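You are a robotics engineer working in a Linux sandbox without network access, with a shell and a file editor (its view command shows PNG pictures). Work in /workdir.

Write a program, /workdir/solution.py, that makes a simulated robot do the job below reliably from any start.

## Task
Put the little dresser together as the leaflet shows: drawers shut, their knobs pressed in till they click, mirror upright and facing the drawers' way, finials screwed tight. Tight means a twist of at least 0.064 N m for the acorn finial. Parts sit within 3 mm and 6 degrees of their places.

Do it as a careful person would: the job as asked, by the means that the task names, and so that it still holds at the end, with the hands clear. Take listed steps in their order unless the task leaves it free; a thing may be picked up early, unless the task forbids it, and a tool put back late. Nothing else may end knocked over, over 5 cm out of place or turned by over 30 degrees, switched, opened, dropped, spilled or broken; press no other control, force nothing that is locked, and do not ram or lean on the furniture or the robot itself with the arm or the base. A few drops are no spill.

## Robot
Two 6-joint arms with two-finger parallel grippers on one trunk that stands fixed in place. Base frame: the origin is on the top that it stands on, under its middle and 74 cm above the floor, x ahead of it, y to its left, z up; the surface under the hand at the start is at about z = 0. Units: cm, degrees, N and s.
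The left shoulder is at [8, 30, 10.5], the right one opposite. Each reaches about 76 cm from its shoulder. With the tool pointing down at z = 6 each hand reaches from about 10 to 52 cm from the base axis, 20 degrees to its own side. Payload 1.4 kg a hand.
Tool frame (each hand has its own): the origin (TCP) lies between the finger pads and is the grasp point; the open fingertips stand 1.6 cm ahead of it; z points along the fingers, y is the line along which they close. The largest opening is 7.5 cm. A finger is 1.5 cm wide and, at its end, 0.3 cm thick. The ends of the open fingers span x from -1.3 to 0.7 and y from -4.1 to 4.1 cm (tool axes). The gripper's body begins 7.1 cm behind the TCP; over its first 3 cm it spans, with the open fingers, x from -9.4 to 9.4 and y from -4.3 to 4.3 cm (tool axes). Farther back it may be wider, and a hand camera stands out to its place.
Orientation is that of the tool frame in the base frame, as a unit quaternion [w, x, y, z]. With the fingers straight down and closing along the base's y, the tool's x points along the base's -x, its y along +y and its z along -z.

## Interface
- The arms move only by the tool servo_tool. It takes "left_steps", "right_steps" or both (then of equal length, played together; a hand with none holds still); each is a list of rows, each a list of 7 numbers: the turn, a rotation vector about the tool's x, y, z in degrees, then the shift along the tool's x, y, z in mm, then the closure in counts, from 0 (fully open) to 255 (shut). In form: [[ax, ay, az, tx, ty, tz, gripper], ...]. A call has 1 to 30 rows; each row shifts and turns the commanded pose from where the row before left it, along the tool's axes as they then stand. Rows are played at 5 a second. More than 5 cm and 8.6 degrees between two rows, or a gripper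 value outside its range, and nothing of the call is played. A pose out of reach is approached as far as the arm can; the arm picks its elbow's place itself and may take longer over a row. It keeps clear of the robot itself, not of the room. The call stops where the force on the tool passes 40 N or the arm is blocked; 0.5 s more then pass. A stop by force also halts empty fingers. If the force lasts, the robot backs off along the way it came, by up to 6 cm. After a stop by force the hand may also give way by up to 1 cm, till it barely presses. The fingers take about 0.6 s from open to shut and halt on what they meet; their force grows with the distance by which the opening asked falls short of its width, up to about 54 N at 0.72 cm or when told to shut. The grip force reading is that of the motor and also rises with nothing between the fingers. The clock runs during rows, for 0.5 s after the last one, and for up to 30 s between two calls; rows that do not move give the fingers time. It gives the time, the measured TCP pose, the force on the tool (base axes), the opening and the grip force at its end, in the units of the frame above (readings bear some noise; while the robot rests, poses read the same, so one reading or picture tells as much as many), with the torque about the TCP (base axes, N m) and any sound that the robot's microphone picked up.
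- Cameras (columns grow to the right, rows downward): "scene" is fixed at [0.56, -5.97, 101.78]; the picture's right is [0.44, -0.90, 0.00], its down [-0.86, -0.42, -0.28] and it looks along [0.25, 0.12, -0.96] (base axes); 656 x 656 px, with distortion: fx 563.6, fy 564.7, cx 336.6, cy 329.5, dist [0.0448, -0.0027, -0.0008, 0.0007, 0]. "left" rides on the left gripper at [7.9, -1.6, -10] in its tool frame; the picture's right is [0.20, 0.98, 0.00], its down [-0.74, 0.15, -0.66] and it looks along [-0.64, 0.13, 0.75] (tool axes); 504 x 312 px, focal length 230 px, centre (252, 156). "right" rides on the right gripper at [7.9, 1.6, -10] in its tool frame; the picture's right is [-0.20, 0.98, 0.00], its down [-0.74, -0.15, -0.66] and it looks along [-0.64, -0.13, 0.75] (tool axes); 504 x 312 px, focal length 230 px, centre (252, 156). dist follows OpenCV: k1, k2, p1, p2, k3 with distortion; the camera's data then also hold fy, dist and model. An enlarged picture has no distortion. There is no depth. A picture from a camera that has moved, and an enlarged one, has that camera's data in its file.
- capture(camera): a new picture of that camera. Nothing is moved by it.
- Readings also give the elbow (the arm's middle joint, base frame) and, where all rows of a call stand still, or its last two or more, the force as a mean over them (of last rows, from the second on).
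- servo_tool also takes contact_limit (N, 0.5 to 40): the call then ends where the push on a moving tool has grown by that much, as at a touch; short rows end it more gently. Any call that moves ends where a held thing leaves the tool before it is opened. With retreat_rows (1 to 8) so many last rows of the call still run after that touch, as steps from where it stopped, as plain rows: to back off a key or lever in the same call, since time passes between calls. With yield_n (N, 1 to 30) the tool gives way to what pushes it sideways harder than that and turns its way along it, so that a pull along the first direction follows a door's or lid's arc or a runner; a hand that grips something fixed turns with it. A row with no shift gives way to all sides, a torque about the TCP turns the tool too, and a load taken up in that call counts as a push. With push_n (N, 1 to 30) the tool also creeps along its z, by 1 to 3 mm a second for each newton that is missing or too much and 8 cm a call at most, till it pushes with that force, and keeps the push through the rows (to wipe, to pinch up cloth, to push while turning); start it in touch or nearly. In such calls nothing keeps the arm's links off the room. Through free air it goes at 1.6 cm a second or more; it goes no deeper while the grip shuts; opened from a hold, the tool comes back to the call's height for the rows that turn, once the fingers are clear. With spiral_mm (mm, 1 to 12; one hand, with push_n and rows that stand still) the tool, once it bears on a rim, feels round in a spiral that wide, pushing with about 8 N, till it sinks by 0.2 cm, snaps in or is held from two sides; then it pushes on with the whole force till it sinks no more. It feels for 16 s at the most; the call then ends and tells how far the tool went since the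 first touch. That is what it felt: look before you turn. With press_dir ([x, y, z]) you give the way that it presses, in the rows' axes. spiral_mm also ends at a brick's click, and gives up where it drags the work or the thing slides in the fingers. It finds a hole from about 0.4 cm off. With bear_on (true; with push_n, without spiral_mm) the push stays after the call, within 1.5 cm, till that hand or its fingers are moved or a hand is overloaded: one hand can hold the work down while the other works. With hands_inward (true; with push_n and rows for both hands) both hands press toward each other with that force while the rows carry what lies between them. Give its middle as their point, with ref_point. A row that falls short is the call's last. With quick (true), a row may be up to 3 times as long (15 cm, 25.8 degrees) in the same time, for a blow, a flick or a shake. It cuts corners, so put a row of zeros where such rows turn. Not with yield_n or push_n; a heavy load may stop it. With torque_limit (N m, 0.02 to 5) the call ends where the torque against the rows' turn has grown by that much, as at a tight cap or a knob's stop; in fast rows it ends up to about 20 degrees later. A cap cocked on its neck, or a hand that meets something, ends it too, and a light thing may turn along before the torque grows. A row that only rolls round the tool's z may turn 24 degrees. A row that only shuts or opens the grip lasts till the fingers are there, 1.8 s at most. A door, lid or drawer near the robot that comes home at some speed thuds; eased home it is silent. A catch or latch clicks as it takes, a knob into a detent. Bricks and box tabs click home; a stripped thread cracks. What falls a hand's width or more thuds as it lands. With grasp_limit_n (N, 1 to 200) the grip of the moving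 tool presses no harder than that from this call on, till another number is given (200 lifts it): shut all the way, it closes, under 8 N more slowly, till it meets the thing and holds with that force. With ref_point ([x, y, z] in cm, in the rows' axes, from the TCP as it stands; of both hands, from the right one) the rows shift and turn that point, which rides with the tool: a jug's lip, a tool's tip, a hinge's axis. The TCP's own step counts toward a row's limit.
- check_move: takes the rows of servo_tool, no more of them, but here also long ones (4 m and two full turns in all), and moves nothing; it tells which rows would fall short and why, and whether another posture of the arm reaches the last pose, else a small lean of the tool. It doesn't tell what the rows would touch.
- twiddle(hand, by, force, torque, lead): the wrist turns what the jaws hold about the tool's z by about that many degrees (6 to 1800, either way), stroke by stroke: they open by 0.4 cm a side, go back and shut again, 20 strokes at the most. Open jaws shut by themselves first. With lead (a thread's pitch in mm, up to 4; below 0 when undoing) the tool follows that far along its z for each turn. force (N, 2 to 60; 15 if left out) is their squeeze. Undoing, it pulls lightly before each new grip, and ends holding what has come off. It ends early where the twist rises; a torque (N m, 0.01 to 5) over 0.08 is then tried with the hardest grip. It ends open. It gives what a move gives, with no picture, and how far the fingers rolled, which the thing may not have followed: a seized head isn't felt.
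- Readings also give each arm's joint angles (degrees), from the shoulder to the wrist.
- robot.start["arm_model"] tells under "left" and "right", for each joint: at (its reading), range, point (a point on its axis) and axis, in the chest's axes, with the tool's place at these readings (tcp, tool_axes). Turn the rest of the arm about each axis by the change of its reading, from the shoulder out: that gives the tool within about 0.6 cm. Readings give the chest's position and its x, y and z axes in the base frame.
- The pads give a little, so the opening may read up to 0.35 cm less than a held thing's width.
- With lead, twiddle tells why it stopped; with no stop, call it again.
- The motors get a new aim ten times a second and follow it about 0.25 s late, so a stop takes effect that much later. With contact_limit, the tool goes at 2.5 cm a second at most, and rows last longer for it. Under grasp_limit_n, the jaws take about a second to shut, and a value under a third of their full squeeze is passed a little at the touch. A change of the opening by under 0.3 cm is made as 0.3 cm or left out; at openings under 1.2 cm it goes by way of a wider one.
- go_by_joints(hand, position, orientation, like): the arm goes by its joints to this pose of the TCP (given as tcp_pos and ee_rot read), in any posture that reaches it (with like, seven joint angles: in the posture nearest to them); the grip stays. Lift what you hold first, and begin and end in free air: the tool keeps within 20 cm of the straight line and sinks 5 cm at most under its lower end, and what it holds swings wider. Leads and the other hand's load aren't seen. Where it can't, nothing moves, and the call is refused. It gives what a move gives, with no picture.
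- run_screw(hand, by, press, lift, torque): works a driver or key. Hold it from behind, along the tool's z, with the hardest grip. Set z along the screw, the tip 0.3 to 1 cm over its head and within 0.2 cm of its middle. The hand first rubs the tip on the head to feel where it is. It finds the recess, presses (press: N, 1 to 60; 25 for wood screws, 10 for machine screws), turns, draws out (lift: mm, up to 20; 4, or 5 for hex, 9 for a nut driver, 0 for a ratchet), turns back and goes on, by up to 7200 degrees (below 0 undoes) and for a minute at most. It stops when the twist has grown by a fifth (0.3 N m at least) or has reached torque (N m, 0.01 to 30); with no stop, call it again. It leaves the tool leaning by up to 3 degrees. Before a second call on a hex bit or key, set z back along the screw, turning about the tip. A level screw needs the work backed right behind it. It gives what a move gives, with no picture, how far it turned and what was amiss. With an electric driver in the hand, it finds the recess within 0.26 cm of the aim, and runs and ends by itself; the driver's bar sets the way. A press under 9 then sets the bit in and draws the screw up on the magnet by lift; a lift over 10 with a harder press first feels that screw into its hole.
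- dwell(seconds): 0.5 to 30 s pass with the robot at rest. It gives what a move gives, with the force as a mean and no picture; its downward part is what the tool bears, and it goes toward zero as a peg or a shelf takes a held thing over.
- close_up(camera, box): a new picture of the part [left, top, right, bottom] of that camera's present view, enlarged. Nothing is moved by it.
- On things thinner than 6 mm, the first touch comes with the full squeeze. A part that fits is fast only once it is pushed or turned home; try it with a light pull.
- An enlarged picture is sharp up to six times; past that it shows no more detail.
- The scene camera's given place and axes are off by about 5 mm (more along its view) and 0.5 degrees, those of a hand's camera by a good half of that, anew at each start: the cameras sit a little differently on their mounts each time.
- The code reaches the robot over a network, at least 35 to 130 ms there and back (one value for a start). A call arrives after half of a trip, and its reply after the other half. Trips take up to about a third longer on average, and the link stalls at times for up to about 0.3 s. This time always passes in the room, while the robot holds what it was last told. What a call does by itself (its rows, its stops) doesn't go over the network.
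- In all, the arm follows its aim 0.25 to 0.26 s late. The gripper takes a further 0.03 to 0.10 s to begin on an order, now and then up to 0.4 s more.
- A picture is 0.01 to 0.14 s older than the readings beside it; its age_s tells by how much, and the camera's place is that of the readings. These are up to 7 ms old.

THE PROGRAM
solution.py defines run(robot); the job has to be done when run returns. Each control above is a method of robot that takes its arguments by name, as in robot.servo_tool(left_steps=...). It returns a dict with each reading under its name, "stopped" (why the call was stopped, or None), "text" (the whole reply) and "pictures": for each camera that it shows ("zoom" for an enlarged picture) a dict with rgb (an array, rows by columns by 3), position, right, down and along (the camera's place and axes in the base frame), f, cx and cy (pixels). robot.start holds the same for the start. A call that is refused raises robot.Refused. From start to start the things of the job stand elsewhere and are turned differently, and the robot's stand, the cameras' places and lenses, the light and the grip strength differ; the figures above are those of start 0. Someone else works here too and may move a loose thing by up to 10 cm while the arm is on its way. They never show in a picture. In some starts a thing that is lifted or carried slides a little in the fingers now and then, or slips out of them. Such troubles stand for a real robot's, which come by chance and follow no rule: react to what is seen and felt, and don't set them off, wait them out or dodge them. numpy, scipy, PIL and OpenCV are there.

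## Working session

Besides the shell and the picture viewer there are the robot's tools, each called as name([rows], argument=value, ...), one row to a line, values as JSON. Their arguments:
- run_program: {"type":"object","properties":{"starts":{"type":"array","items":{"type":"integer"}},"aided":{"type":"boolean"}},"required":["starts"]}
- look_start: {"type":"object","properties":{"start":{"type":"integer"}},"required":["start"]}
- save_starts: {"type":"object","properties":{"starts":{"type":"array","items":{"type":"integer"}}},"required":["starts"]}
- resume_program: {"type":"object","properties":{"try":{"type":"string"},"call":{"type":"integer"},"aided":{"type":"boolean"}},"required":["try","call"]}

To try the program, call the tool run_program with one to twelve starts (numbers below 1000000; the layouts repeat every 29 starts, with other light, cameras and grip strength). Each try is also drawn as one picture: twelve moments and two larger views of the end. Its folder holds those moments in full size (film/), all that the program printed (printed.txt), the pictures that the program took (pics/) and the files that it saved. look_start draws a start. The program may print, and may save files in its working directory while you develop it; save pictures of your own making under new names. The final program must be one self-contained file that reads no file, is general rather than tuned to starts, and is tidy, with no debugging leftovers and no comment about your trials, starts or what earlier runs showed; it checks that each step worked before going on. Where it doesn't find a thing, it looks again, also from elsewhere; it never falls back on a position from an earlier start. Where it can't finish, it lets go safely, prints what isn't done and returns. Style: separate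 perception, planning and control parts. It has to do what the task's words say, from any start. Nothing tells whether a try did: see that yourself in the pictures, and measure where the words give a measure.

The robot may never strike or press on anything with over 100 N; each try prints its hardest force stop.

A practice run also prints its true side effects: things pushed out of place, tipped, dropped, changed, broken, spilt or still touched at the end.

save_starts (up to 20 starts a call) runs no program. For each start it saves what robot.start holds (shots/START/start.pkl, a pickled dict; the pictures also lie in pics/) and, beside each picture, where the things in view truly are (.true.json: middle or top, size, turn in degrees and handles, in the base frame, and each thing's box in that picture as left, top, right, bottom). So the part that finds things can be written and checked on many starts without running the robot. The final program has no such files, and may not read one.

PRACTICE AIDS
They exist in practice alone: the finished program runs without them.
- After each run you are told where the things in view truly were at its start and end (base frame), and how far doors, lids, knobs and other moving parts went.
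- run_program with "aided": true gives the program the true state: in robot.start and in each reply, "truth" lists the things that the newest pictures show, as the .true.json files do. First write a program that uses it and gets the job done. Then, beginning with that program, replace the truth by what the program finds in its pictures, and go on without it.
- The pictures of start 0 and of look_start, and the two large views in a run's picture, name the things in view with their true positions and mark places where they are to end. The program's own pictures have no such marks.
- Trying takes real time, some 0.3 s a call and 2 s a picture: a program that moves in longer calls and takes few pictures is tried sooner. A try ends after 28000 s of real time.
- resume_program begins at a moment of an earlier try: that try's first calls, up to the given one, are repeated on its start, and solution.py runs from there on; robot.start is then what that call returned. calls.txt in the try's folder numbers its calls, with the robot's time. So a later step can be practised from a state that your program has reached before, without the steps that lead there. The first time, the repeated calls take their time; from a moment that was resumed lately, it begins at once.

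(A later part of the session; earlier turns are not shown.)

```bash
cd /workdir; wc -l src/*.py; cat src/60_job.py
```

```text
    17 src/00_head.py
   180 src/10_geom.py
   103 src/20_shapes.py
   133 src/25_kit.py
   391 src/30_vision.py
   289 src/35_bench.py
   342 src/40_plan.py
   326 src/45_planner.py
   357 src/50_control.py
   491 src/55_skills.py
   394 src/60_job.py
  3023 total


# ======================================================================================================
# The job
# ======================================================================================================

TIGHT = 0.1  # N m: the twist to be felt on a finial, with a margin over the 0.064 asked for
SETBACKS = (Trouble, ArithmeticError, LookupError, TypeError, ValueError, StopIteration)


class Job(Worker):
    """The leaflet's steps. After trouble each is begun again, and goes on from what has been reached."""

    def __init__(self, robot):
        super().__init__(robot)
        self.shutting, self.clicked = {}, []

    def survey(self):
        bench = self.bench
        if not bench.board.known:
            views = bench.find_board()
            if bench.find(bench.chest, views, bench.board.middle, 14):
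                for finial in bench.finials:
                    bench.find(finial, views, apply(bench.board.pose, (25, -5, 0)), 24)
        if not bench.chest.known:
            self.search(bench.chest)
        for finial in sorted(bench.finials, key=lambda part: not part.known):
            with contextlib.suppress(Trouble):
                self.locate(finial)

    def set_chest(self):
        """Slides the chest to where both arms can work on it, with its front toward the robot."""
        chest = self.bench.chest
        if not chest.known:
            self.search(chest)
        for _ in range(6):
            route = self.planner.chest_route()
            self.clear(self.planner.work_zones(route))
            if not route:
                return
            choice = self.planner.drag(route)
            if choice is None:
                raise Trouble('the chest cannot be reached')
            hand = choice.hand
            self.take(chest, choice, 45)
            self.make_way(hand, [frame @ choice.grip.tool for frame in choice.end[::4]])
            hand.glide(*[frame @ inverse(chest.local) for frame in choice.end], pace=0.5, free=False)
            self.let_go(hand)
            if not self.look([hand], [chest], doubt=2, least=0.48):
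                self.locate(chest)

    def clear(self, zones):
        """Moves the parts that lie about out of some zones, where a hand can get at them."""
        for part in self.bench.loose()[1:]:
            if part.parent is None and box_gaps(moved_beads(part.pose[None], part.kind.beads), zones)[0] < 0.3:
                self.locate(part)
                choice = self.planner.station(part, zones=zones)
                if choice:
                    self.move(part, choice)

    def drawer_seat(self, index):
        return Seat(self.bench.drawers[index], self.bench.chest, shift((5.3, -5.3)[index], -5.635, 4.02), EY, (0, 9.63, 0), 9.63,
                    0.8, ((0.06, 0.4, 0.08), (0.5, 0.3, 0.6)), (1.5, 0, 0), (0, 0, 0.1))

    def put_drawer(self, index):
        seat, hand = self.drawer_seat(index), self.link.left
        if seat.part.parent is seat.base:
            return self.shut_again(seat)
        self.fetch(seat, [hand], seat.depth + 1.8, 3.0)
        grip = inverse(seat.part.local)
        lifting = [shift(z=rise) @ turn_about((0, -0.25, 2.1), EX, lean) @ grip for rise, lean in ((1.5, 5), (3.0, 15), (4.2, 25))]
        shutting = self.shutting[seat.part] = shift(0, -1.25, 1.0) @ turn(EX, 25) @ pose(axes=grip[:3, :3]) @ pose(-FINGERTIP)
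        ahead = [seat.pose(3.0) @ tool for tool in [grip] + lifting] + [seat.pose() @ shutting]
        self.hold_chest(hand.other, seat, self.swept(hand, ahead, 3.0, 5 * seat.way_in), 14)
        self.enter(hand, seat, 1.5, 1.5)
        for short in (6.0, 3.0):
            hand.glide(seat.tool(short), pace=0.15, free=False)
            if seat.short() > short + 0.5:
                hand.press(seat.tool(short), 1.5 * seat.way_in, seat.entry, 0.3, 14)
                hand.relax()
        self.check(seat)
        if seat.short() > 5:
            raise Trouble('the drawer jams')
        seat.local = shift(z=-0.15) @ seat.local
        self.leave(hand, seat, [seat.part.pose @ tool for tool in lifting])
        self.check(seat, first=True)
        return self.shut_drawer(hand, seat, shutting)

    def hold_chest(self, *arguments, **wishes):
        if not self.brace(*arguments, **wishes):
            raise Trouble('there is no room to hold the chest down')

    def shut_drawer(self, hand, seat, shutting):
        """Pushes a drawer in with the shut fingers, which have a given pose in its frame."""
        before = seat.pose(seat.short() + 0.9) @ shutting
        hand.glide(shift(z=max(hand.pose[2, 3] - before[2, 3], 2.2)) @ before)
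        hand.set_gap(0, 15)
        hand.glide(before)
        hand.glide(seat.pose() @ shutting, pace=0.12, free=False)
        for force in (3, 7, 12):
            hand.press(seat.pose() @ shutting, force * seat.way_in, apply(seat.pose() @ shutting, FINGERTIP))
            seat.part.place(seat.pose(np.clip((seat.pose() @ shutting - hand.pose)[:3, 3] @ seat.way_in, 0, 3)))
            hand.relax()
            self.check(seat, first=True)
            if seat.short() < 0.15:
                break
        hand.glide(seat.pose(1.5) @ shutting, shift(z=2.5) @ seat.pose(1.5) @ shutting)
        self.unbrace(hand.other)
        if seat.short() > 0.25:
            raise Trouble('the drawer would not shut')

    def shut_again(self, seat):
        """Looks at a drawer in the chest, and shuts it, beside its knob, if it stands open."""
        hand, seat.local = self.link.left, shift(z=-0.15) @ seat.local
        self.rest(hand.other)
        self.watch(hand, apply(seat.part.pose, list(itertools.product((-5, 5), (-3, 0), (-2, 2)))), toward=seat.way_in - EZ)
        if not any(self.look([hand], [seat.part, seat.base], doubt=doubt) for doubt in (1, 4)):
            raise Trouble('the drawer is not where it was')
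        if seat.short() > 0.2:
            shutting = shift(x=-2.8) @ self.shutting[seat.part]
            self.travel(hand, hand.reach(shift(z=4) @ seat.pose(seat.short() + 0.9) @ shutting))
            self.hold_chest(hand.other, seat, self.swept(hand, [seat.pose() @ shutting], 3.0), 14)
            self.shut_drawer(hand, seat, shutting)

    def check_drawers(self):
        for index in (0, 1):
            self.shut_again(self.drawer_seat(index))

    def knob_seat(self, index):
        return Seat(self.bench.knobs[index], self.bench.drawers[index], shift(0, -0.99, 0.1) @ turn(EX, -90), EZ, (0, 0, 0.88), 0.88,
                    0.3, ((0.02, 0.02, 0.2), (1.0, 1.0, 0)))

    def put_knob(self, index):
        """Sets a knob into its hole and presses it home. One that is in the hole already is gripped anew there."""
        seat, hand = self.knob_seat(index), self.link.left

        def liking(tool):
            along = tool[:3, 2] @ seat.way_in
            return 2 * along if along > 0.6 else -99

        if seat.part in self.clicked:
            return
        entered = seat.part.parent is seat.base
        if entered:
            choice = self.planner.choose(seat.part, [], [hand], liking)
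            if choice is None:
                raise Trouble('the knob cannot be reached')
            self.take(seat.part, choice, 54)
            seat.local = seat.local @ turn(EZ, yaw_of(inverse(seat.pose()) @ seat.part.pose))
        else:
            self.fetch(seat, [hand], seat.depth + 1.6, 0, liking, 54)
        try:
            self.hold_chest(hand.other, seat, self.swept(hand, [seat.tool(0)], 3.5, 14 * seat.way_in), 22)
            self.link.sounds.clear()
            if not entered:
                self.enter(hand, seat, 2.0, 2.0)
            self.click_in(hand, seat)
        finally:
            if hand.load and seat.caught:
                self.leave(hand, seat)
        self.check(seat)
        self.unbrace(hand.other)

    def click_in(self, hand, seat):
        """Presses a knob harder and harder till it is heard. The other hand bears down and pushes back."""
        other = hand.other
        with contextlib.suppress(Blocked):
            for force in (5, 8, 11, 14, 16, 18, 21):
                holding = -max(22, 10 + force) * EZ - 0.7 * max(force - 7, 0) * seat.way_in
                self.link.play({hand: hand.pressing(seat.tool(0), force * seat.way_in, seat.entry, 0.05, 10),
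                                other: other.pressing(other.bracing, holding, apply(other.bracing, FINGERTIP))})
                if self.link.heard('snap', 'click'):
                    break
                self.check(seat)
        self.link.play({hand: hand.easing(), other: other.easing()})
        if not self.link.heard('snap', 'click'):
            raise Trouble('the knob did not click')
        self.clicked.append(seat.part)
        self.check(seat)

    def rail_seat(self):
        return Seat(self.bench.rail, self.bench.chest, shift(0, 2.07, 6.6), -EZ, (0, 0, 0), 0.8, 0.4,
                    ((0.05, 0.05, 0.1), (3.0, 0.5, 0.4)), (11, 3.2, 0), (0.35, 0.3, 0), (6.0, 0.4, 0))

    def post_seat(self, index):
        return Seat(self.bench.posts[index], self.bench.chest, flat((-8.8, 8.8)[index], 2.07, 6.64, 180 * index), -EZ, (0, 0, 0), 1.95, 0.5,
                    ((0.03, 0.03, 0.15), (1.0, 1.0, 1.5)), (7, 7, 0), (0.35, 0.35, 0), (0.6, 0.6, 0))

    def put_tenon(self, seat):
        """Sets the rail or a post into the chest's top, while the other hand holds the chest down and watches."""
        if seat.part.parent is seat.base:
            return
        hand = self.fetch(seat, self.link.hands, seat.depth + 2.0, 0, force=54)
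        ahead = self.swept(hand, [seat.tool(seat.depth + 0.6, 1, 1), seat.tool(0)], hand.gap + 1.5, 15 * seat.way_in)
        across = seat.entry - hand.camera.pose[:3, 3]
        braced = self.brace(hand.other, seat, ahead, 16, blind=5.0, across=across)
        if not braced:
            self.watch_entry(hand, seat, across=across)
        self.hook_in(hand, seat, 5.0 if braced else 2.2, (5, 10, 15, 20, 27))
        self.leave(hand, seat)
        self.check(seat)
        self.unbrace(hand.other)

    def mirror_seat(self):
        return Seat(self.bench.mirror, self.bench.chest, shift(0, 2.11, 10.84), -EZ, (0, -0.04, 7.52), 2.73, 0.6,
                    ((0.1, 0.08, 0.05), (9.0, 0.3, 0.4)), (0, 2.5, 0), (0.1, 0, 0), (7.9, 0, 0))

    def put_mirror(self):
        seat, axes = self.mirror_seat(), self.bench.chest.pose[:3, :3]
        if seat.part.parent is seat.base:
            return
        hover = seat.depth + 0.8
        hand = self.fetch(seat, self.link.hands, hover, 0, force=45, before=3.0)
        self.watch_entry(hand, seat, across=axes[:, 0], toward=axes[:, 1])
        self.check(seat, first=True)
        self.pass_between(hand, seat, hover)
        self.hook_in(hand, seat, 1.5)
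        self.line_up(hand, seat, 1.7)
        hand.glide(seat.tool(0), pace=0.08, free=False)
        if not self.push_home(hand, seat, (1.5, 3, 6)):
            raise Trouble('the mirror would not go into its cradles')
        self.leave(hand, seat)
        seat.part.pivot = pose(MIRROR_PINS)
        self.check(seat, first=True)

    def pass_between(self, hand, seat, hover):
        """Brings the mirror in between the cradles from the front."""
        for _ in range(5):
            for _ in range(2):
                hand.settle(seat.stages(hover, 0, 1.7)[0] @ inverse(seat.part.local), tries=3)
                self.check(seat)
            hand.glide(seat.tool(hover), pace=0.12, free=False)
            self.check(seat)
            if norm(seat.aside()) < 0.5 and seat.part.angle_to(seat.pose()) < 3:
                return
        raise Trouble('the mirror would not pass between the posts')

    def finial_seat(self, index):
        """The seat on a post for the finial that is on it, or else for one that is held or lies nearest."""
        post = self.bench.posts[index]
        finial = min((part for part in self.bench.finials if part.parent is not self.bench.posts[1 - index]),
                     key=lambda part: (part.parent is None, not part.known, norm(part.middle - post.middle)))
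        return Seat(finial, post, shift(z=14.45), -EZ, (0, 0, 0), 1.05, 0.31, ((0.03, 0.03, 0.2), (1.5, 1.5, 0)))

    def put_finial(self, index):
        seat = self.finial_seat(index)
        if seat.part.parent is not seat.base:
            hand = self.fetch(seat, self.link.hands, seat.depth + 1.8, 0.6, force=20)
            self.watch_entry(hand, seat, across=[seat.entry - hand.camera.pose[:3, 3], EZ])
            self.enter(hand, seat, 1.5, 4)
            self.link.sounds.clear()
            self.leave(hand, seat)
            fallen = self.link.heard('thud')
        else:
            fallen = not any(self.watch(hand, seat.landmarks(2.0), across=EZ) and self.see_finial(hand, seat, True)
                             for hand in self.free_hands(seat.entry))
        if fallen:
            self.lose(seat.part)
            raise Trouble('the finial has fallen off')
        self.screw_down(self.link.hands[index], seat)

    def see_finial(self, hand, seat, wide):
        """Measures a finial on its stud. Tells whether it is there."""
        dresser = [self.bench.chest, self.bench.mirror] + self.bench.posts
        return any(self.look([hand], [seat.part], seat.landmarks(2.0), wide, doubt, dresser) for wide, doubt in ((wide, 0.6), (True, 2.0)))

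    def screw_down(self, hand, seat):
        """Turns a finial down its stud. Once it is tight, the fingers slip on it at a twist that their squeeze sets."""
        finial, gap = seat.part, 3.6
        swing = self.planner.swing(hand, finial, gap)
        if len(swing) < 8:
            raise Trouble('there is no room to turn the finial')
        tools = pose(apply(finial.pose, finial.kind.head)) @ np.array(swing)
        self.make_way(hand, tools[::3])
        self.open_up(hand, gap)
        self.travel(hand, hand.reach(shift(z=3.0) @ tools[0] @ shift(z=-1.0)))
        self.hold_chest(hand.other, seat, self.swept(hand, tools[::3], gap), 16, blind=0.0)
        heights, idle, tight, squeeze = [], [], 0, 18
        for _ in range(1100 // len(swing)):
            if not self.see_finial(hand, seat, not heights):
                raise Trouble('the finial is not on its stud')
            heights.append(seat.short())
            running = len(idle) < 3 or 0.14 < heights[-1] < heights[-4] - 0.03
            torque = self.stroke(hand, finial, swing, 8 if running else squeeze)
            if torque is not None and running:
                idle.append(torque)
            elif torque is not None:
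                tight = tight + 1 if torque - np.median(idle[-6:]) > TIGHT else 0
                squeeze = min(squeeze + (heights[-1] < 0.2), 40)
            if tight == 2:
                break
        hand.glide(shift(z=3.0) @ hand.pose @ shift(z=-1.0), pace=0.4)
        self.unbrace(hand.other)
        if tight < 2 or heights[-1] > 0.25:
            raise Trouble('the finial would not screw down')

    def mirror_lean(self):
        return np.degrees(difference(self.bench.chest.pose, self.bench.mirror.pose)[3])

    def set_upright(self):
        """Stands the hung mirror upright, and looks from the side whether it stays so."""
        seat, lean = self.mirror_seat(), 9.0
        mirror, ahead = seat.part, seat.base.pose[:3, 1]
        choice = self.planner.choose(mirror, [seat.pose()], self.link.hands)
        if choice is None:
            raise Trouble('the mirror cannot be reached')
        hand = choice.hand
        for count in range(7):
            self.watch(hand.other, mirror.surroundings(0), across=ahead,
                       spheres=self.swept(hand, [shift(z=rise) @ seat.pose() @ choice.grip.tool for rise in (0, 4)], 4.6))
            for _ in range(2):
                self.check(seat, first=True, hands=[hand.other], least=0.42)
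            if abs(self.mirror_lean()) < 2.2 + 0.4 * count:
                return
            lean = float(np.clip(lean - 0.7 * self.mirror_lean() * (count > 0), 0, 15))
            choice.start = mirror.pose
            self.take(mirror, choice, 20)
            self.rehang(hand, seat, lean)
            self.link.call('dwell', seconds=12)
        raise Trouble('the mirror will not stay upright')

    def rehang(self, hand, seat, lean):
        """Sets the mirror's pins down against the rear cheeks of the cradles, which keep it from rolling backward."""
        aim = seat.pose() @ shift(y=0.55) @ turn_about(MIRROR_PINS, EX, lean) @ inverse(seat.part.local)
        try:
            hand.relax()
            hand.glide(shift(z=0.3) @ hand.pose, shift(z=0.3) @ aim, pace=0.08, free=False)
            hand.glide(shift(z=-0.15) @ aim, pace=0.05, free=False)
        finally:
            hand.load = None
            seat.part.ride(seat.base, seat.pose(), seat.play, pose(MIRROR_PINS))
            hand.relax()
            for gap in (1.7, 2.3, 3.2, 4.2):
                hand.set_gap(gap)
        hand.glide(pose(self.planner.room(hand).retreat(hand.posture, 2.5)) @ hand.pose, pace=0.3)

    def clear_hands(self):
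        for hand in self.link.hands:
            self.rest(hand)

    def steps(self):
        def both(name, action):
            return [(f'{name} {index + 1}', functools.partial(action, index)) for index in (0, 1)]

        return [('survey', self.survey), ('chest', self.set_chest), *both('drawer', self.put_drawer), *both('knob', self.put_knob),
                ('rail', lambda: self.put_tenon(self.rail_seat())), *both('post', lambda index: self.put_tenon(self.post_seat(index))),
                ('mirror', self.put_mirror), *both('finial', self.put_finial), ('drawers shut', self.check_drawers),
                ('mirror upright', self.set_upright), ('hands clear', self.clear_hands)]

    def attempt(self, name, step):
        """Does a step. After trouble it sees how things stand, and tries again."""
        self.planner.failures.clear()
        for count in range(7):
            try:
                if count:
                    self.recover(afresh=count > 1)
                    self.regain_chest()
                return step()
            except SETBACKS as trouble:
                print(f'{name}: {trouble}')
        raise Trouble(f'{name} failed')

    def regain_chest(self):
        """Sets the chest back if it has been moved, as long as it can be taken by its sockets."""
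        bench = self.bench
        if bench.board.known and not any(post.parent is bench.chest for post in bench.posts) and len(self.planner.chest_route()) > 6:
            if all(not hand.load or self.put_away(hand) for hand in self.link.hands):
                self.set_chest()

    def give_up(self):
        """Sets down what the hands hold, and takes them clear."""
        for action in (self.ease_off, *(functools.partial(self.unload, hand) for hand in self.link.hands), self.clear_hands):
            with contextlib.suppress(*SETBACKS):
                action()

    def unload(self, hand):
        if hand.load and not self.put_away(hand):
            part = hand.load
            spot = next(places[0] for places in itertools.islice(self.planner.places(part), 1, None) if places)
            level = apply(spot, part.shape.middle) - part.middle
            self.set_down(hand, shift(*level[:2], BOARD_TOP - part.corners[:, 2].min()) @ part.pose)


def run(robot):
    job = Job(robot)
    steps = job.steps()
    for index, (name, step) in enumerate(steps):
        try:
            job.attempt(name, step)
        except Trouble:
            job.give_up()
            print('Not done:', ', '.join(name for name, _ in steps[index:]))
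            return
    print('The dresser is assembled.')
```

```bash
cd /workdir; cat src/55_skills.py
```

```text
class Worker:
    """Moves that need both the eyes and the hands: going, looking, taking and putting in."""

    def __init__(self, robot):
        self.link = Link(robot)
        self.bench = Bench(self.link)
        self.planner, self.seat, self.dropped = Planner(self.bench), None, []

    @contextlib.contextmanager
    def trying(self, hand, tool):
        """If what is done at a pose of the tool goes wrong, the planner is to prefer others from then on."""
        self.planner.failures.append((hand, tool))
        yield
        self.planner.failures.pop()

    def travel(self, hand, goal, insist=True):
        """Goes round everything to a posture. If need be, the other arm makes way."""
        self.unbrace(hand)
        if insist and not hand.other.load:
            self.make_way(hand, [hand.kinematics.forward(goal)], 1.0)
        for margin, yielding in ((1.5, False), (1.5, True), (0.8, False)):
            if yielding and not (insist and not hand.other.load and self.rest(hand.other)):
                continue
            way = self.planner.room(hand).path(hand.posture, goal, margin)
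            if way is not None:
                with contextlib.suppress(Guarded):
                    return hand.follow(way[1:], 0.8)
        raise Trouble(f'the {hand.side} arm found no free way')

    def rest(self, hand):
        """Draws an arm back over its own base. Tells whether it had to move."""
        self.unbrace(hand)
        if np.abs(hand.posture - REST).max() < 5:
            return False
        self.travel(hand, REST, insist=False)
        return True

    def open_up(self, hand, gap):
        """Sets the gap of an empty hand, after taking it to where there is room for that."""
        self.unbrace(hand)
        back = self.planner.room(hand, gap).way_out(hand.posture, 1.6) if gap > hand.gap + 0.3 else None
        if back is not None and back.any():
            hand.glide(pose(back) @ hand.pose, pace=0.4)
        hand.set_gap(gap)

    def make_way(self, hand, tools, margin=4.0):
        """Sends the other arm to rest unless it is well clear of where a hand is to work."""
        joints = hand.kinematics.solve(np.array(tools))
        if bead_gaps(np.concatenate(hand.body.spheres(joints, hand.gap)[:3], 1), hand.other.bulk()).min() < margin:
            self.rest(hand.other)

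    def watch(self, hand, points, **wishes):
        """Takes a hand's camera to where it sees some points. Tells whether there is such a place."""
        goal = self.planner.vantage(hand, points, **wishes)
        if goal is not None and np.abs(goal - hand.posture).max() > 0.2:
            self.travel(hand, goal, insist=False)
        return goal is not None

    def look(self, hands, subjects, points=None, wide=True, doubt=1.0, also=(), least=0.33):
        """Measures some parts in new pictures, and some more if they show. Tells whether all of the first were seen."""
        views = [self.bench.view(hand) for hand in hands if wide]
        views += [view for view in (self.bench.close_view(hand, points) for hand in hands if points is not None) if view]
        parts = list(dict.fromkeys([*subjects, *also]))
        for part in parts:
            part.loosen(doubt)
        return bool(views) and set(subjects) <= set(self.bench.measure(views, parts, least))

    def free_hands(self, point):
        """The hands that hold nothing, the one nearer to a point first."""
        return sorted((hand for hand in self.link.hands if not hand.load), key=lambda hand: norm(hand.kinematics.points[0] - point))

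    def inspect(self, part):
        """Looks at a part from close above, to be sure of it and of how it lies. Tells whether it is there."""
        bench, thought = self.bench, (part.parent, part.local, part.play)
        for hand, toward in itertools.product(self.free_hands(part.middle), (-EZ, EY - EZ)):
            if not self.watch(hand, np.vstack([part.surroundings(1.5), part.surroundings(-0.5)]), toward=2 * toward):
                continue
            wide = bench.view(hand)
            part.loosen(3)
            if part in bench.measure([wide], [part], 0.5) or bench.find(part, [wide], part.middle, 5):
                if not part.kind.turned or part not in bench.loose():
                    return True
                close = bench.close_view(hand, part.surroundings(0.8))
                if close and (bench.lodge(part) or bench.orient(part, [close]) > 0.6):
                    part.loosen(4 if part.play else 1)
                    if part in bench.measure([wide, close], [part], 0.5):
                        return True
            part.known, (part.parent, part.local, part.play) = True, thought
        part.known = False
        return False

    def search(self, part):
        """Looks for a part with every camera from afar, then in its holders, then over each stretch of the bench in turn."""
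        bench, last, shunned, part.known = self.bench, part.middle, [], False
        for hand in self.link.hands:
            self.rest(hand)
        if self.spot(part, bench.all_views(), bench.board.middle, 48, shunned):
            return
        for frame, play in bench.holders(part):
            part.ride(bench.board, frame, play)
            if self.inspect(part):
                return
        stretches = apply(bench.board.pose, [(x, y, 0) for x in (0, 18, -18, 35, -35) for y in (-14, -1, 12)])
        for middle in sorted(stretches, key=lambda point: norm(point - last)):
            hand = self.free_hands(middle)[0]
            if (self.watch(hand, middle + 7 * np.array([EX, -EX, EY, -EY]), toward=-2 * EZ)
                    and self.spot(part, [bench.view(hand)], middle, 18, shunned)):
                return
        raise Trouble(f'the {part.name} was not found')

    def spot(self, part, views, middle, radius, shunned):
        """Inspects what looks like a part in some views, near a point. False leads join the shunned places."""
        self.bench.measure(views)
        views = [view.frozen() for view in views]
        for _ in range(3):
            if not self.bench.find(part, views, middle, radius, shunned):
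                break
            shunned.append(part.middle)
            if self.inspect(part):
                return True
        return False

    def locate(self, part):
        """Makes sure of where a part lies."""
        if not (part.known and self.inspect(part)):
            self.search(part)

    def review(self):
        """Looks whether the loose things are still where they were, and finds those that are not. Returns the ones that moved."""
        places = {part: part.middle for part in self.bench.missing(self.bench.loose())}
        for part in places:
            self.locate(part)
        return [part for part, place in places.items() if norm(part.middle - place) > 1.5]

    def take(self, part, choice, force=30):
        """Closes a hand on a part."""
        hand, grip = choice.hand, choice.grip
        with self.trying(hand, choice.start @ grip.tool):
            self.approach(part, choice)
            self.close_on(hand, part, grip, force)
        held = inverse(hand.pose) @ part.pose
        axis, point = held[:3, :3] @ grip.axis, apply(held, grip.point)
        held = shift(y=-point[1]) @ turn_about(point, np.cross(axis, EY), angle_between(axis, EY)) @ held
        part.ride(hand.node, hand.pose @ held, ((0.2, 0.08, 0.2), (1.5, 3.0, 1.5)), inverse(held))
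        hand.load = part

    def approach(self, part, choice):
        """Brings the open fingers round a part, looking at it, and at what else may have been moved, on the way."""
        hand, grip = choice.hand, choice.grip
        part.place(choice.start)
        planned = part.pose
        for first in (True, False):
            self.make_way(hand, [planned @ grip.tool])
            self.open_up(hand, grip.width + self.planner.SPARE)
            back = self.planner.room(hand).retreat(hand.kinematics.solve(planned @ grip.tool), 3.5)
            self.travel(hand, hand.reach(pose(back) @ planned @ grip.tool))
            postures = np.array([hand.joints, hand.other.joints])
            for moved in self.review() if first else []:
                raise Trouble(f'the {moved.name} has been moved')
            if np.abs(postures - [hand.joints, hand.other.joints]).max() < 1:
                break
            part.place(planned)
        for first in (True, False):
            near = apply(part.pose, grip.point + 2.2 * np.array(list(itertools.product((-1, 1), repeat=3))))
            if not self.look([hand], [part], near if not first or part.kind.turned else None, first, 1.0 if first else 0.4, least=0.48):
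                self.locate(part)
                raise Trouble(f'the {part.name} is not where it was')
            if first:
                hand.glide(pose(unit(back) * max(norm(back) - 1.6, 1.9)) @ part.pose @ grip.tool)
        hand.settle(part.pose @ grip.tool, tolerance=0.15 if part.kind.turned else 0.2, tries=3 + 2 * part.kind.turned)

    def close_on(self, hand, part, grip, force):
        """Shuts the fingers on a part, above what it lies on. Their gap tells if they have caught a knob's holder instead."""
        gap = hand.gap
        for rise in (0.05, 0.1, 0.2, 0.3):
            shut = moved_beads(hand.pose[None], finger_beads(grip.width - PAD_GIVE))
            if box_gaps(shut, self.planner.obstacles([part]))[0] < 0.2 + 0.08 * (part.kind is KNOB):
                hand.glide(shift(z=rise) @ part.pose @ grip.tool)
        hand.set_gap(0, force)
        for _ in range(3):
            if part.kind is KNOB and part.parent is self.bench.board and hand.gap > grip.width - 0.075:
                hand.set_gap(round(gap, 1))
                higher = shift(z=0.17) @ hand.pose
                hand.settle(higher, tolerance=0.07)
                hand.set_gap(0, force)
        if not -0.55 < hand.gap - grip.width < 0.3:
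            self.let_go(hand, grip.width)
            self.locate(part)
            raise Trouble(f'the fingers missed the {part.name}')

    def lift(self, hand):
        """Raises what a hand has taken, gently at first in case the fingers have caught something fixed."""
        low, name = hand.pose, hand.load.name
        for rise, pace, least in ((1.5, 0.2, -0.5), (LIFT, 0.3, 1.2)):
            hand.glide(shift(z=rise) @ low, pace=pace, free=False)
            moved = (hand.pose - low)[:3, 3]
            if moved[2] < least or norm(moved[:2]) > 0.8 + 0.3 * moved[2]:
                self.planner.failures.append((hand, low))
                hand.glide(low, pace=0.2, free=False)
                self.let_go(hand)
                raise Trouble(f'the {name} would not lift')
        hand.settle(shift(z=LIFT) @ low, tolerance=0.5, tries=2)

    def let_go(self, hand, width=None, retreat=None):
        """Opens the fingers a little and draws them off whatever they held, through some poses if given."""
        part, hand.load = hand.load, None
        if part and part.parent is hand.node and not self.bench.lodge(part):
            part.lay(self.bench.resting(part))
        hand.relax()
        hand.set_gap(min((width or hand.gap + 0.2) + self.planner.SPARE, OPEN))
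        hand.glide(*retreat or [pose(self.planner.room(hand).retreat(hand.posture, 2.0)) @ hand.pose], pace=0.4)

    def set_down(self, hand, end):
        """Lowers a hand's load into a pose, and lets go once it is down."""
        part = hand.load

        def tool(rise):
            return shift(z=rise) @ end @ inverse(part.local)

        with self.trying(hand, tool(0)):
            self.make_way(hand, [tool(0)])
            self.travel(hand, hand.reach(tool(LIFT)))
            if not any(self.look([hand], [part], part.corners, doubt=doubt) for doubt in (1, 4)):
                raise Trouble(f'the {part.name} is not in the hand as it should be')
            hand.settle(tool(2.5), apply(end, part.shape.middle), 0.15, 3)
            hand.glide(tool(0.5), pace=0.15, free=False)
            if norm((hand.pose - tool(0.5))[:3, 3]) < 0.5:
                hand.settle(tool(0.5), tolerance=0.12)
            hand.glide(tool(-0.05), pace=0.08, free=False)
            for sway in (0.2, 0.5):
                if (hand.pose - tool(0))[2, 3] > 0.45:
                    hand.press(tool(0), -2.0 * EZ, part.middle, sway, 14)
                    hand.relax()
            if (hand.pose - tool(0))[2, 3] > 0.6:
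                hand.glide(tool(LIFT), free=False)
                raise Trouble(f'the {part.name} would not go down')
        part.lay(end)
        self.bench.lodge(part)
        self.let_go(hand)

    def move(self, part, choice):
        """Takes a part and sets it down elsewhere."""
        self.take(part, choice)
        self.lift(choice.hand)
        self.set_down(choice.hand, choice.end)

    def nudge(self, part):
        """Pushes a finial out of a place where no grip fits."""
        plan, thought = part.kind is FINIAL and self.planner.sweep(part), part.middle
        if not plan:
            raise Trouble(f'the {part.name} cannot be brought into reach')
        hand, tools = plan
        self.make_way(hand, tools)
        self.unbrace(hand)
        hand.set_gap(0, 15)
        self.travel(hand, hand.reach(shift(z=2.5) @ tools[0]))
        if self.look([hand], [part], part.surroundings(1.5), least=0.48):
            start, end = shift(*(part.middle - thought)[:2]) @ tools
            hand.glide(shift(z=2.0) @ start, start)
            hand.glide(end, pace=0.06, free=False)
            part.lay(pose((end - start)[:3, 3] * 0.7) @ part.pose)
            hand.glide(shift(z=3.0) @ blend(start, end, 0.85))

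    def put_away(self, hand):
        """Sets a hand's load down on a free place. Tells whether there is one that suits the grip."""
        end = self.planner.drop_off(hand)
        if end is not None:
            self.set_down(hand, end)
        return end is not None

    def pick_up(self, part, ends, hands, liking, force):
        """Gets a part into a hand, with a grip that suits some poses. If need be, it is first set down elsewhere."""
        for hand in self.link.hands:
            choice = hand.load is part and hand in hands and self.planner.go_on(hand, ends, liking)
            if choice:
                return choice
            if hand.load and not self.put_away(hand):
                raise Trouble(f'there is no place for the {hand.load.name}')
        for _ in range(4):
            if not part.known or part.parent is None:
                self.locate(part)
            choice = self.planner.choose(part, ends, hands, liking)
            if choice:
                self.take(part, choice, force)
                self.lift(choice.hand)
                return choice
            choice = self.planner.station(part, ends, hands, liking, self.planner.work_zones([])[:1])
            if choice:
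                self.move(part, choice)
            else:
                self.nudge(part)
        raise Trouble(f'no grip suits the {part.name}')

    def fetch(self, seat, hands, hover, until, liking=None, force=30, before=0.0):
        """Carries a part to its line, or so far before that, hover short of the seat. The grip lets it go in as far as until."""
        choice = self.pick_up(seat.part, seat.stages(hover, until, before), hands, liking, force)
        hand, self.seat, seat.until = choice.hand, seat, until
        seat.local = seat.local @ inverse(seat.pose(until)) @ choice.end
        if seat.cornered:
            self.planner.pick_corner(hand, seat)
        self.make_way(hand, [seat.tool(short) for short in (hover, until)])
        goal = seat.stages(hover, until, before)[0] @ inverse(seat.part.local)
        with self.trying(hand, goal):
            if distance(hand.pose, goal)[0] < 3.5 and distance(hand.pose, goal)[1] < 15:
                hand.glide(goal)
            else:
                self.travel(hand, hand.reach(goal))
        return hand

    @staticmethod
    def swept(hand, tools, gap, force=np.zeros(3)):
        """Spheres that fill an arm at some poses of its tool: as they lie, and as the robot reads or, at a last push, commands them."""
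        joints = hand.reach(tools)
        read = joints - hand.offsets.at(tools)
        read = np.vstack([read, read[-1] + hand.kinematics.bending(read[-1], force)])
        return [np.concatenate(hand.body.spheres(postures, gap)[:parts], 1).reshape(-1, 4) for postures, parts in ((joints, 3), (read, 2))]

    def watch_entry(self, hand, seat, **wishes):
        """Brings the other hand's camera to where it sees a held part enter."""
        ahead = self.swept(hand, [seat.tool(seat.depth + 0.6, 1, 1), seat.tool(0)], hand.gap + 1.5)
        self.watch(hand.other, seat.landmarks(), spheres=ahead, **wishes)

    def brace(self, hand, seat, spheres, force, **wishes):
        """Holds the chest down with a hand's shut fingers, clear of some spheres. Tells whether there is room to."""
        self.unbrace(hand)
        if hand.gap > 0.2:
            hand.set_gap(0, 15)
        goal = self.planner.brace(hand, seat, spheres, force, **wishes)
        if goal is None:
            return False
        local = inverse(self.bench.chest.pose) @ hand.kinematics.forward(goal)
        self.travel(hand, hand.reach(shift(z=2.0) @ self.bench.chest.pose @ local), insist=False)
        if not self.look([hand], [self.bench.chest]) and self.bench.missing([self.bench.chest]):
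            raise Trouble('the chest is not where it was')
        hand.bracing = self.bench.chest.pose @ local
        hand.glide(hand.bracing, pace=0.12, free=False)
        hand.press(hand.bracing, -force * EZ, apply(hand.bracing, FINGERTIP))
        return True

    @staticmethod
    def unbrace(hand):
        if hand.bracing is not None:
            hand.bracing = None
            hand.relax()
            hand.glide(shift(z=2.0) @ hand.pose, pace=0.3)

    def check(self, seat, first=False, hands=None, least=0.33):
        """Measures a part against its seat, with both hands' cameras unless told otherwise."""
        subjects = [seat.part] + (self.bench.posts if seat.part is self.bench.mirror else [seat.base])
        carriers = [node for node in seat.base.chain() if node is not self.bench.board]
        if seat.base in self.bench.posts:
            carriers += self.bench.posts + [self.bench.mirror]
        if not any(self.look(hands or self.link.hands, subjects, seat.landmarks(1.2), wide, doubt, carriers, least)
                   for wide, doubt in ((first, 1.0 if first else 0.5), (True, 3.0))):
            raise Trouble(f'the {seat.part.name} or its seat is not where it was')

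    def size_up(self, hand, seat):
        """Measures a held part before it goes in, and sets it down again if the fingers would be in its way."""
        self.check(seat, first=True)
        if box_gaps(moved_beads(seat.tool(seat.until)[None], finger_beads(hand.gap)), self.planner.obstacles())[0] < 0.1:
            self.unbrace(hand.other)
            self.put_away(hand)
            raise Trouble(f'the {seat.part.name} sits badly in the hand')

    def line_up(self, hand, seat, *stage, tolerance=0.1):
        """Brings a held part to a stage of its way, in free air."""
        for _ in range(3):
            hand.settle(seat.tool(*stage), apply(seat.pose(*stage), seat.tip), tolerance, 3)
            self.check(seat)
            aim = seat.pose(*stage)
            miss = apply(aim, seat.tip) - apply(seat.part.pose, seat.tip)
            if norm(np.cross(miss, seat.way_in)) < 1.3 * tolerance and norm(miss) < 0.25 and seat.part.angle_to(aim) < 2:
                break

    def enter(self, hand, seat, force, firm):
        """Lets a held part find its opening, with a light push that sways more and more, and a firm one once it sinks.

        A turned part that misses is then offered nearer or farther, for that is what the hand's camera tells least well."""
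        self.size_up(hand, seat)
        turned = seat.part.kind.turned
        for farther in (0, 0, -0.3, 0.25, -0.45, 0.4, -0.15, 0.1):
            if turned:
                seat.offset = farther * unit((seat.entry - hand.camera.pose[:3, 3]) @ seat.pose()[:3, :3] * (1, 1, 0))
            self.line_up(hand, seat, seat.depth + 0.35, 1, 1)
            hand.glide(seat.tool(seat.depth - 0.15, 1, 1), pace=0.06, free=False)
            for sway in (0.1, 0.25, 0.45):
                if seat.short() > seat.depth - 0.28:
                    hand.press(seat.tool(min(seat.short(), seat.depth) - 0.2, turned), force * seat.way_in, seat.entry, sway, 14)
            if seat.depth - seat.catch - 0.15 < seat.short() < seat.depth - 0.12:
                hand.press(seat.tool(seat.depth - seat.catch - 0.3, turned), firm * seat.way_in, seat.entry, 0.1, 12)
            if self.caught(hand, seat):
                return
        raise Trouble(f'the {seat.part.name} would not go in')

    def hook_in(self, hand, seat, force, forces=()):
        """Lands a held part on its leading corner, draws that against the walls, sinks it and sets the part straight.

        With further forces, it is pushed home as well."""
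        self.size_up(hand, seat)
        for share in (0.4, 0.3, 0.5) * 3:
            self.line_up(hand, seat, seat.depth + 0.6, 1, 1, tolerance=0.12)
            tip, down = apply(seat.pose(seat.depth), seat.tip), force * seat.way_in
            drawing = -share * force * seat.pose()[:3, :3] @ seat.inward
            hand.glide(seat.tool(seat.depth - 0.3, 1, 1), pace=0.06, free=False)
            hand.press(seat.tool(seat.depth - 0.35, 1, 1), 0.4 * down, tip, rows=5)
            hand.press(seat.tool(seat.depth - 0.4, -0.4, 1), 0.4 * down + drawing, tip, rows=10)
            for stage, sway in (((seat.depth - 0.6, -0.4, 1), 0.2), ((seat.depth - 0.7, -0.4, 0), 0.1)):
                if norm(seat.aside()) < 0.8:
                    hand.press(seat.tool(*stage), down + 0.7 * drawing, tip, sway, 14)
            if self.caught(hand, seat):
                if not forces or self.push_home(hand, seat, forces):
                    return
                self.draw_back(hand, seat)
        raise Trouble(f'the {seat.part.name} would not go in')

    def caught(self, hand, seat):
        """Tells whether a held part has found its opening. If not, it is drawn back."""
        self.check(seat)
        if seat.caught:
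            return True
        self.draw_back(hand, seat)
        return False

    @staticmethod
    def draw_back(hand, seat):
        hand.relax()
        hand.glide(pose((seat.short(seat.tip) - seat.depth - 0.5) * seat.way_in) @ hand.pose, pace=0.12, free=False)

    def push_home(self, hand, seat, forces):
        """Pushes a held part on, harder and harder. Tells whether it is then seen in its place."""
        for force in forces:
            hand.press(seat.tool(-0.05), force * seat.way_in, seat.entry, 0.15, 12)
            self.check(seat)
            if seat.short() < (0.1 if force < 10 else 0.2) or seat.short() > seat.depth - 0.2:
                break
        return seat.short() < 0.3 and seat.part.angle_to(seat.pose()) < 3.5

    def leave(self, hand, seat, retreat=None):
        """Lets go of a part in its seat."""
        seat.part.ride(seat.base, seat.pose(max(seat.short(), 0)), seat.play, pose(seat.mouth))
        self.let_go(hand, retreat=retreat)

    def stroke(self, hand, finial, swing, squeeze):
        """Grips a finial, swings round it, opens and comes back. Returns the torque at the end of the swing, or None if it missed."""
        tools, gap, torque = pose(apply(finial.pose, finial.kind.head)) @ np.array(swing), hand.gap, None
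        hand.settle(tools[0], tolerance=0.22, tries=2)
        try:
            hand.set_gap(0, squeeze)
            if hand.gap > 2.0:
                hand.glide(*tools[1:], pace=1.1, free=False)
                torque = np.mean([self.link.call('dwell', seconds=0.5)[hand.side + '_moment'][2] for _ in range(1 + 2 * (squeeze > 10))])
        finally:
            hand.set_gap(round(gap, 1))
        if torque is not None:
            hand.glide(*tools[::-1], pace=1.3)
        return torque

    def lose(self, part):
        """Notes that a part has fallen and has to be searched for."""
        part.lay(self.bench.resting(part))
        part.known = False
        self.dropped.append(part)

    def ease_off(self):
        """Takes all strain off the hands, and draws them and their loads back from the dresser."""
        for hand in sorted(self.link.hands, key=lambda hand: hand.bracing is not None):
            part, seat = hand.load, self.seat
            if hand.bracing is not None:
                self.planner.failures.append((hand, hand.bracing))
            hand.relax()
            self.unbrace(hand)
            if part is self.bench.chest:
                self.let_go(hand)
            elif part and hand.gap < 0.3:
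                hand.load = None
                self.lose(part)
            elif part and seat and seat.part is part and -1 < seat.short() < seat.depth + 0.3 and norm(seat.aside()) < 1.5:
                self.draw_back(hand, seat)

    def recover(self, afresh):
        """Sees how things stand after trouble. Afresh, what the hands hold, bar the mirror, is set down to be taken anew."""
        self.ease_off()
        self.bench.follow_board()
        while self.dropped:
            self.search(self.dropped.pop())
        self.review()
        for hand in self.link.hands:
            if afresh and hand.load not in (None, self.bench.mirror):
                self.put_away(hand)
```

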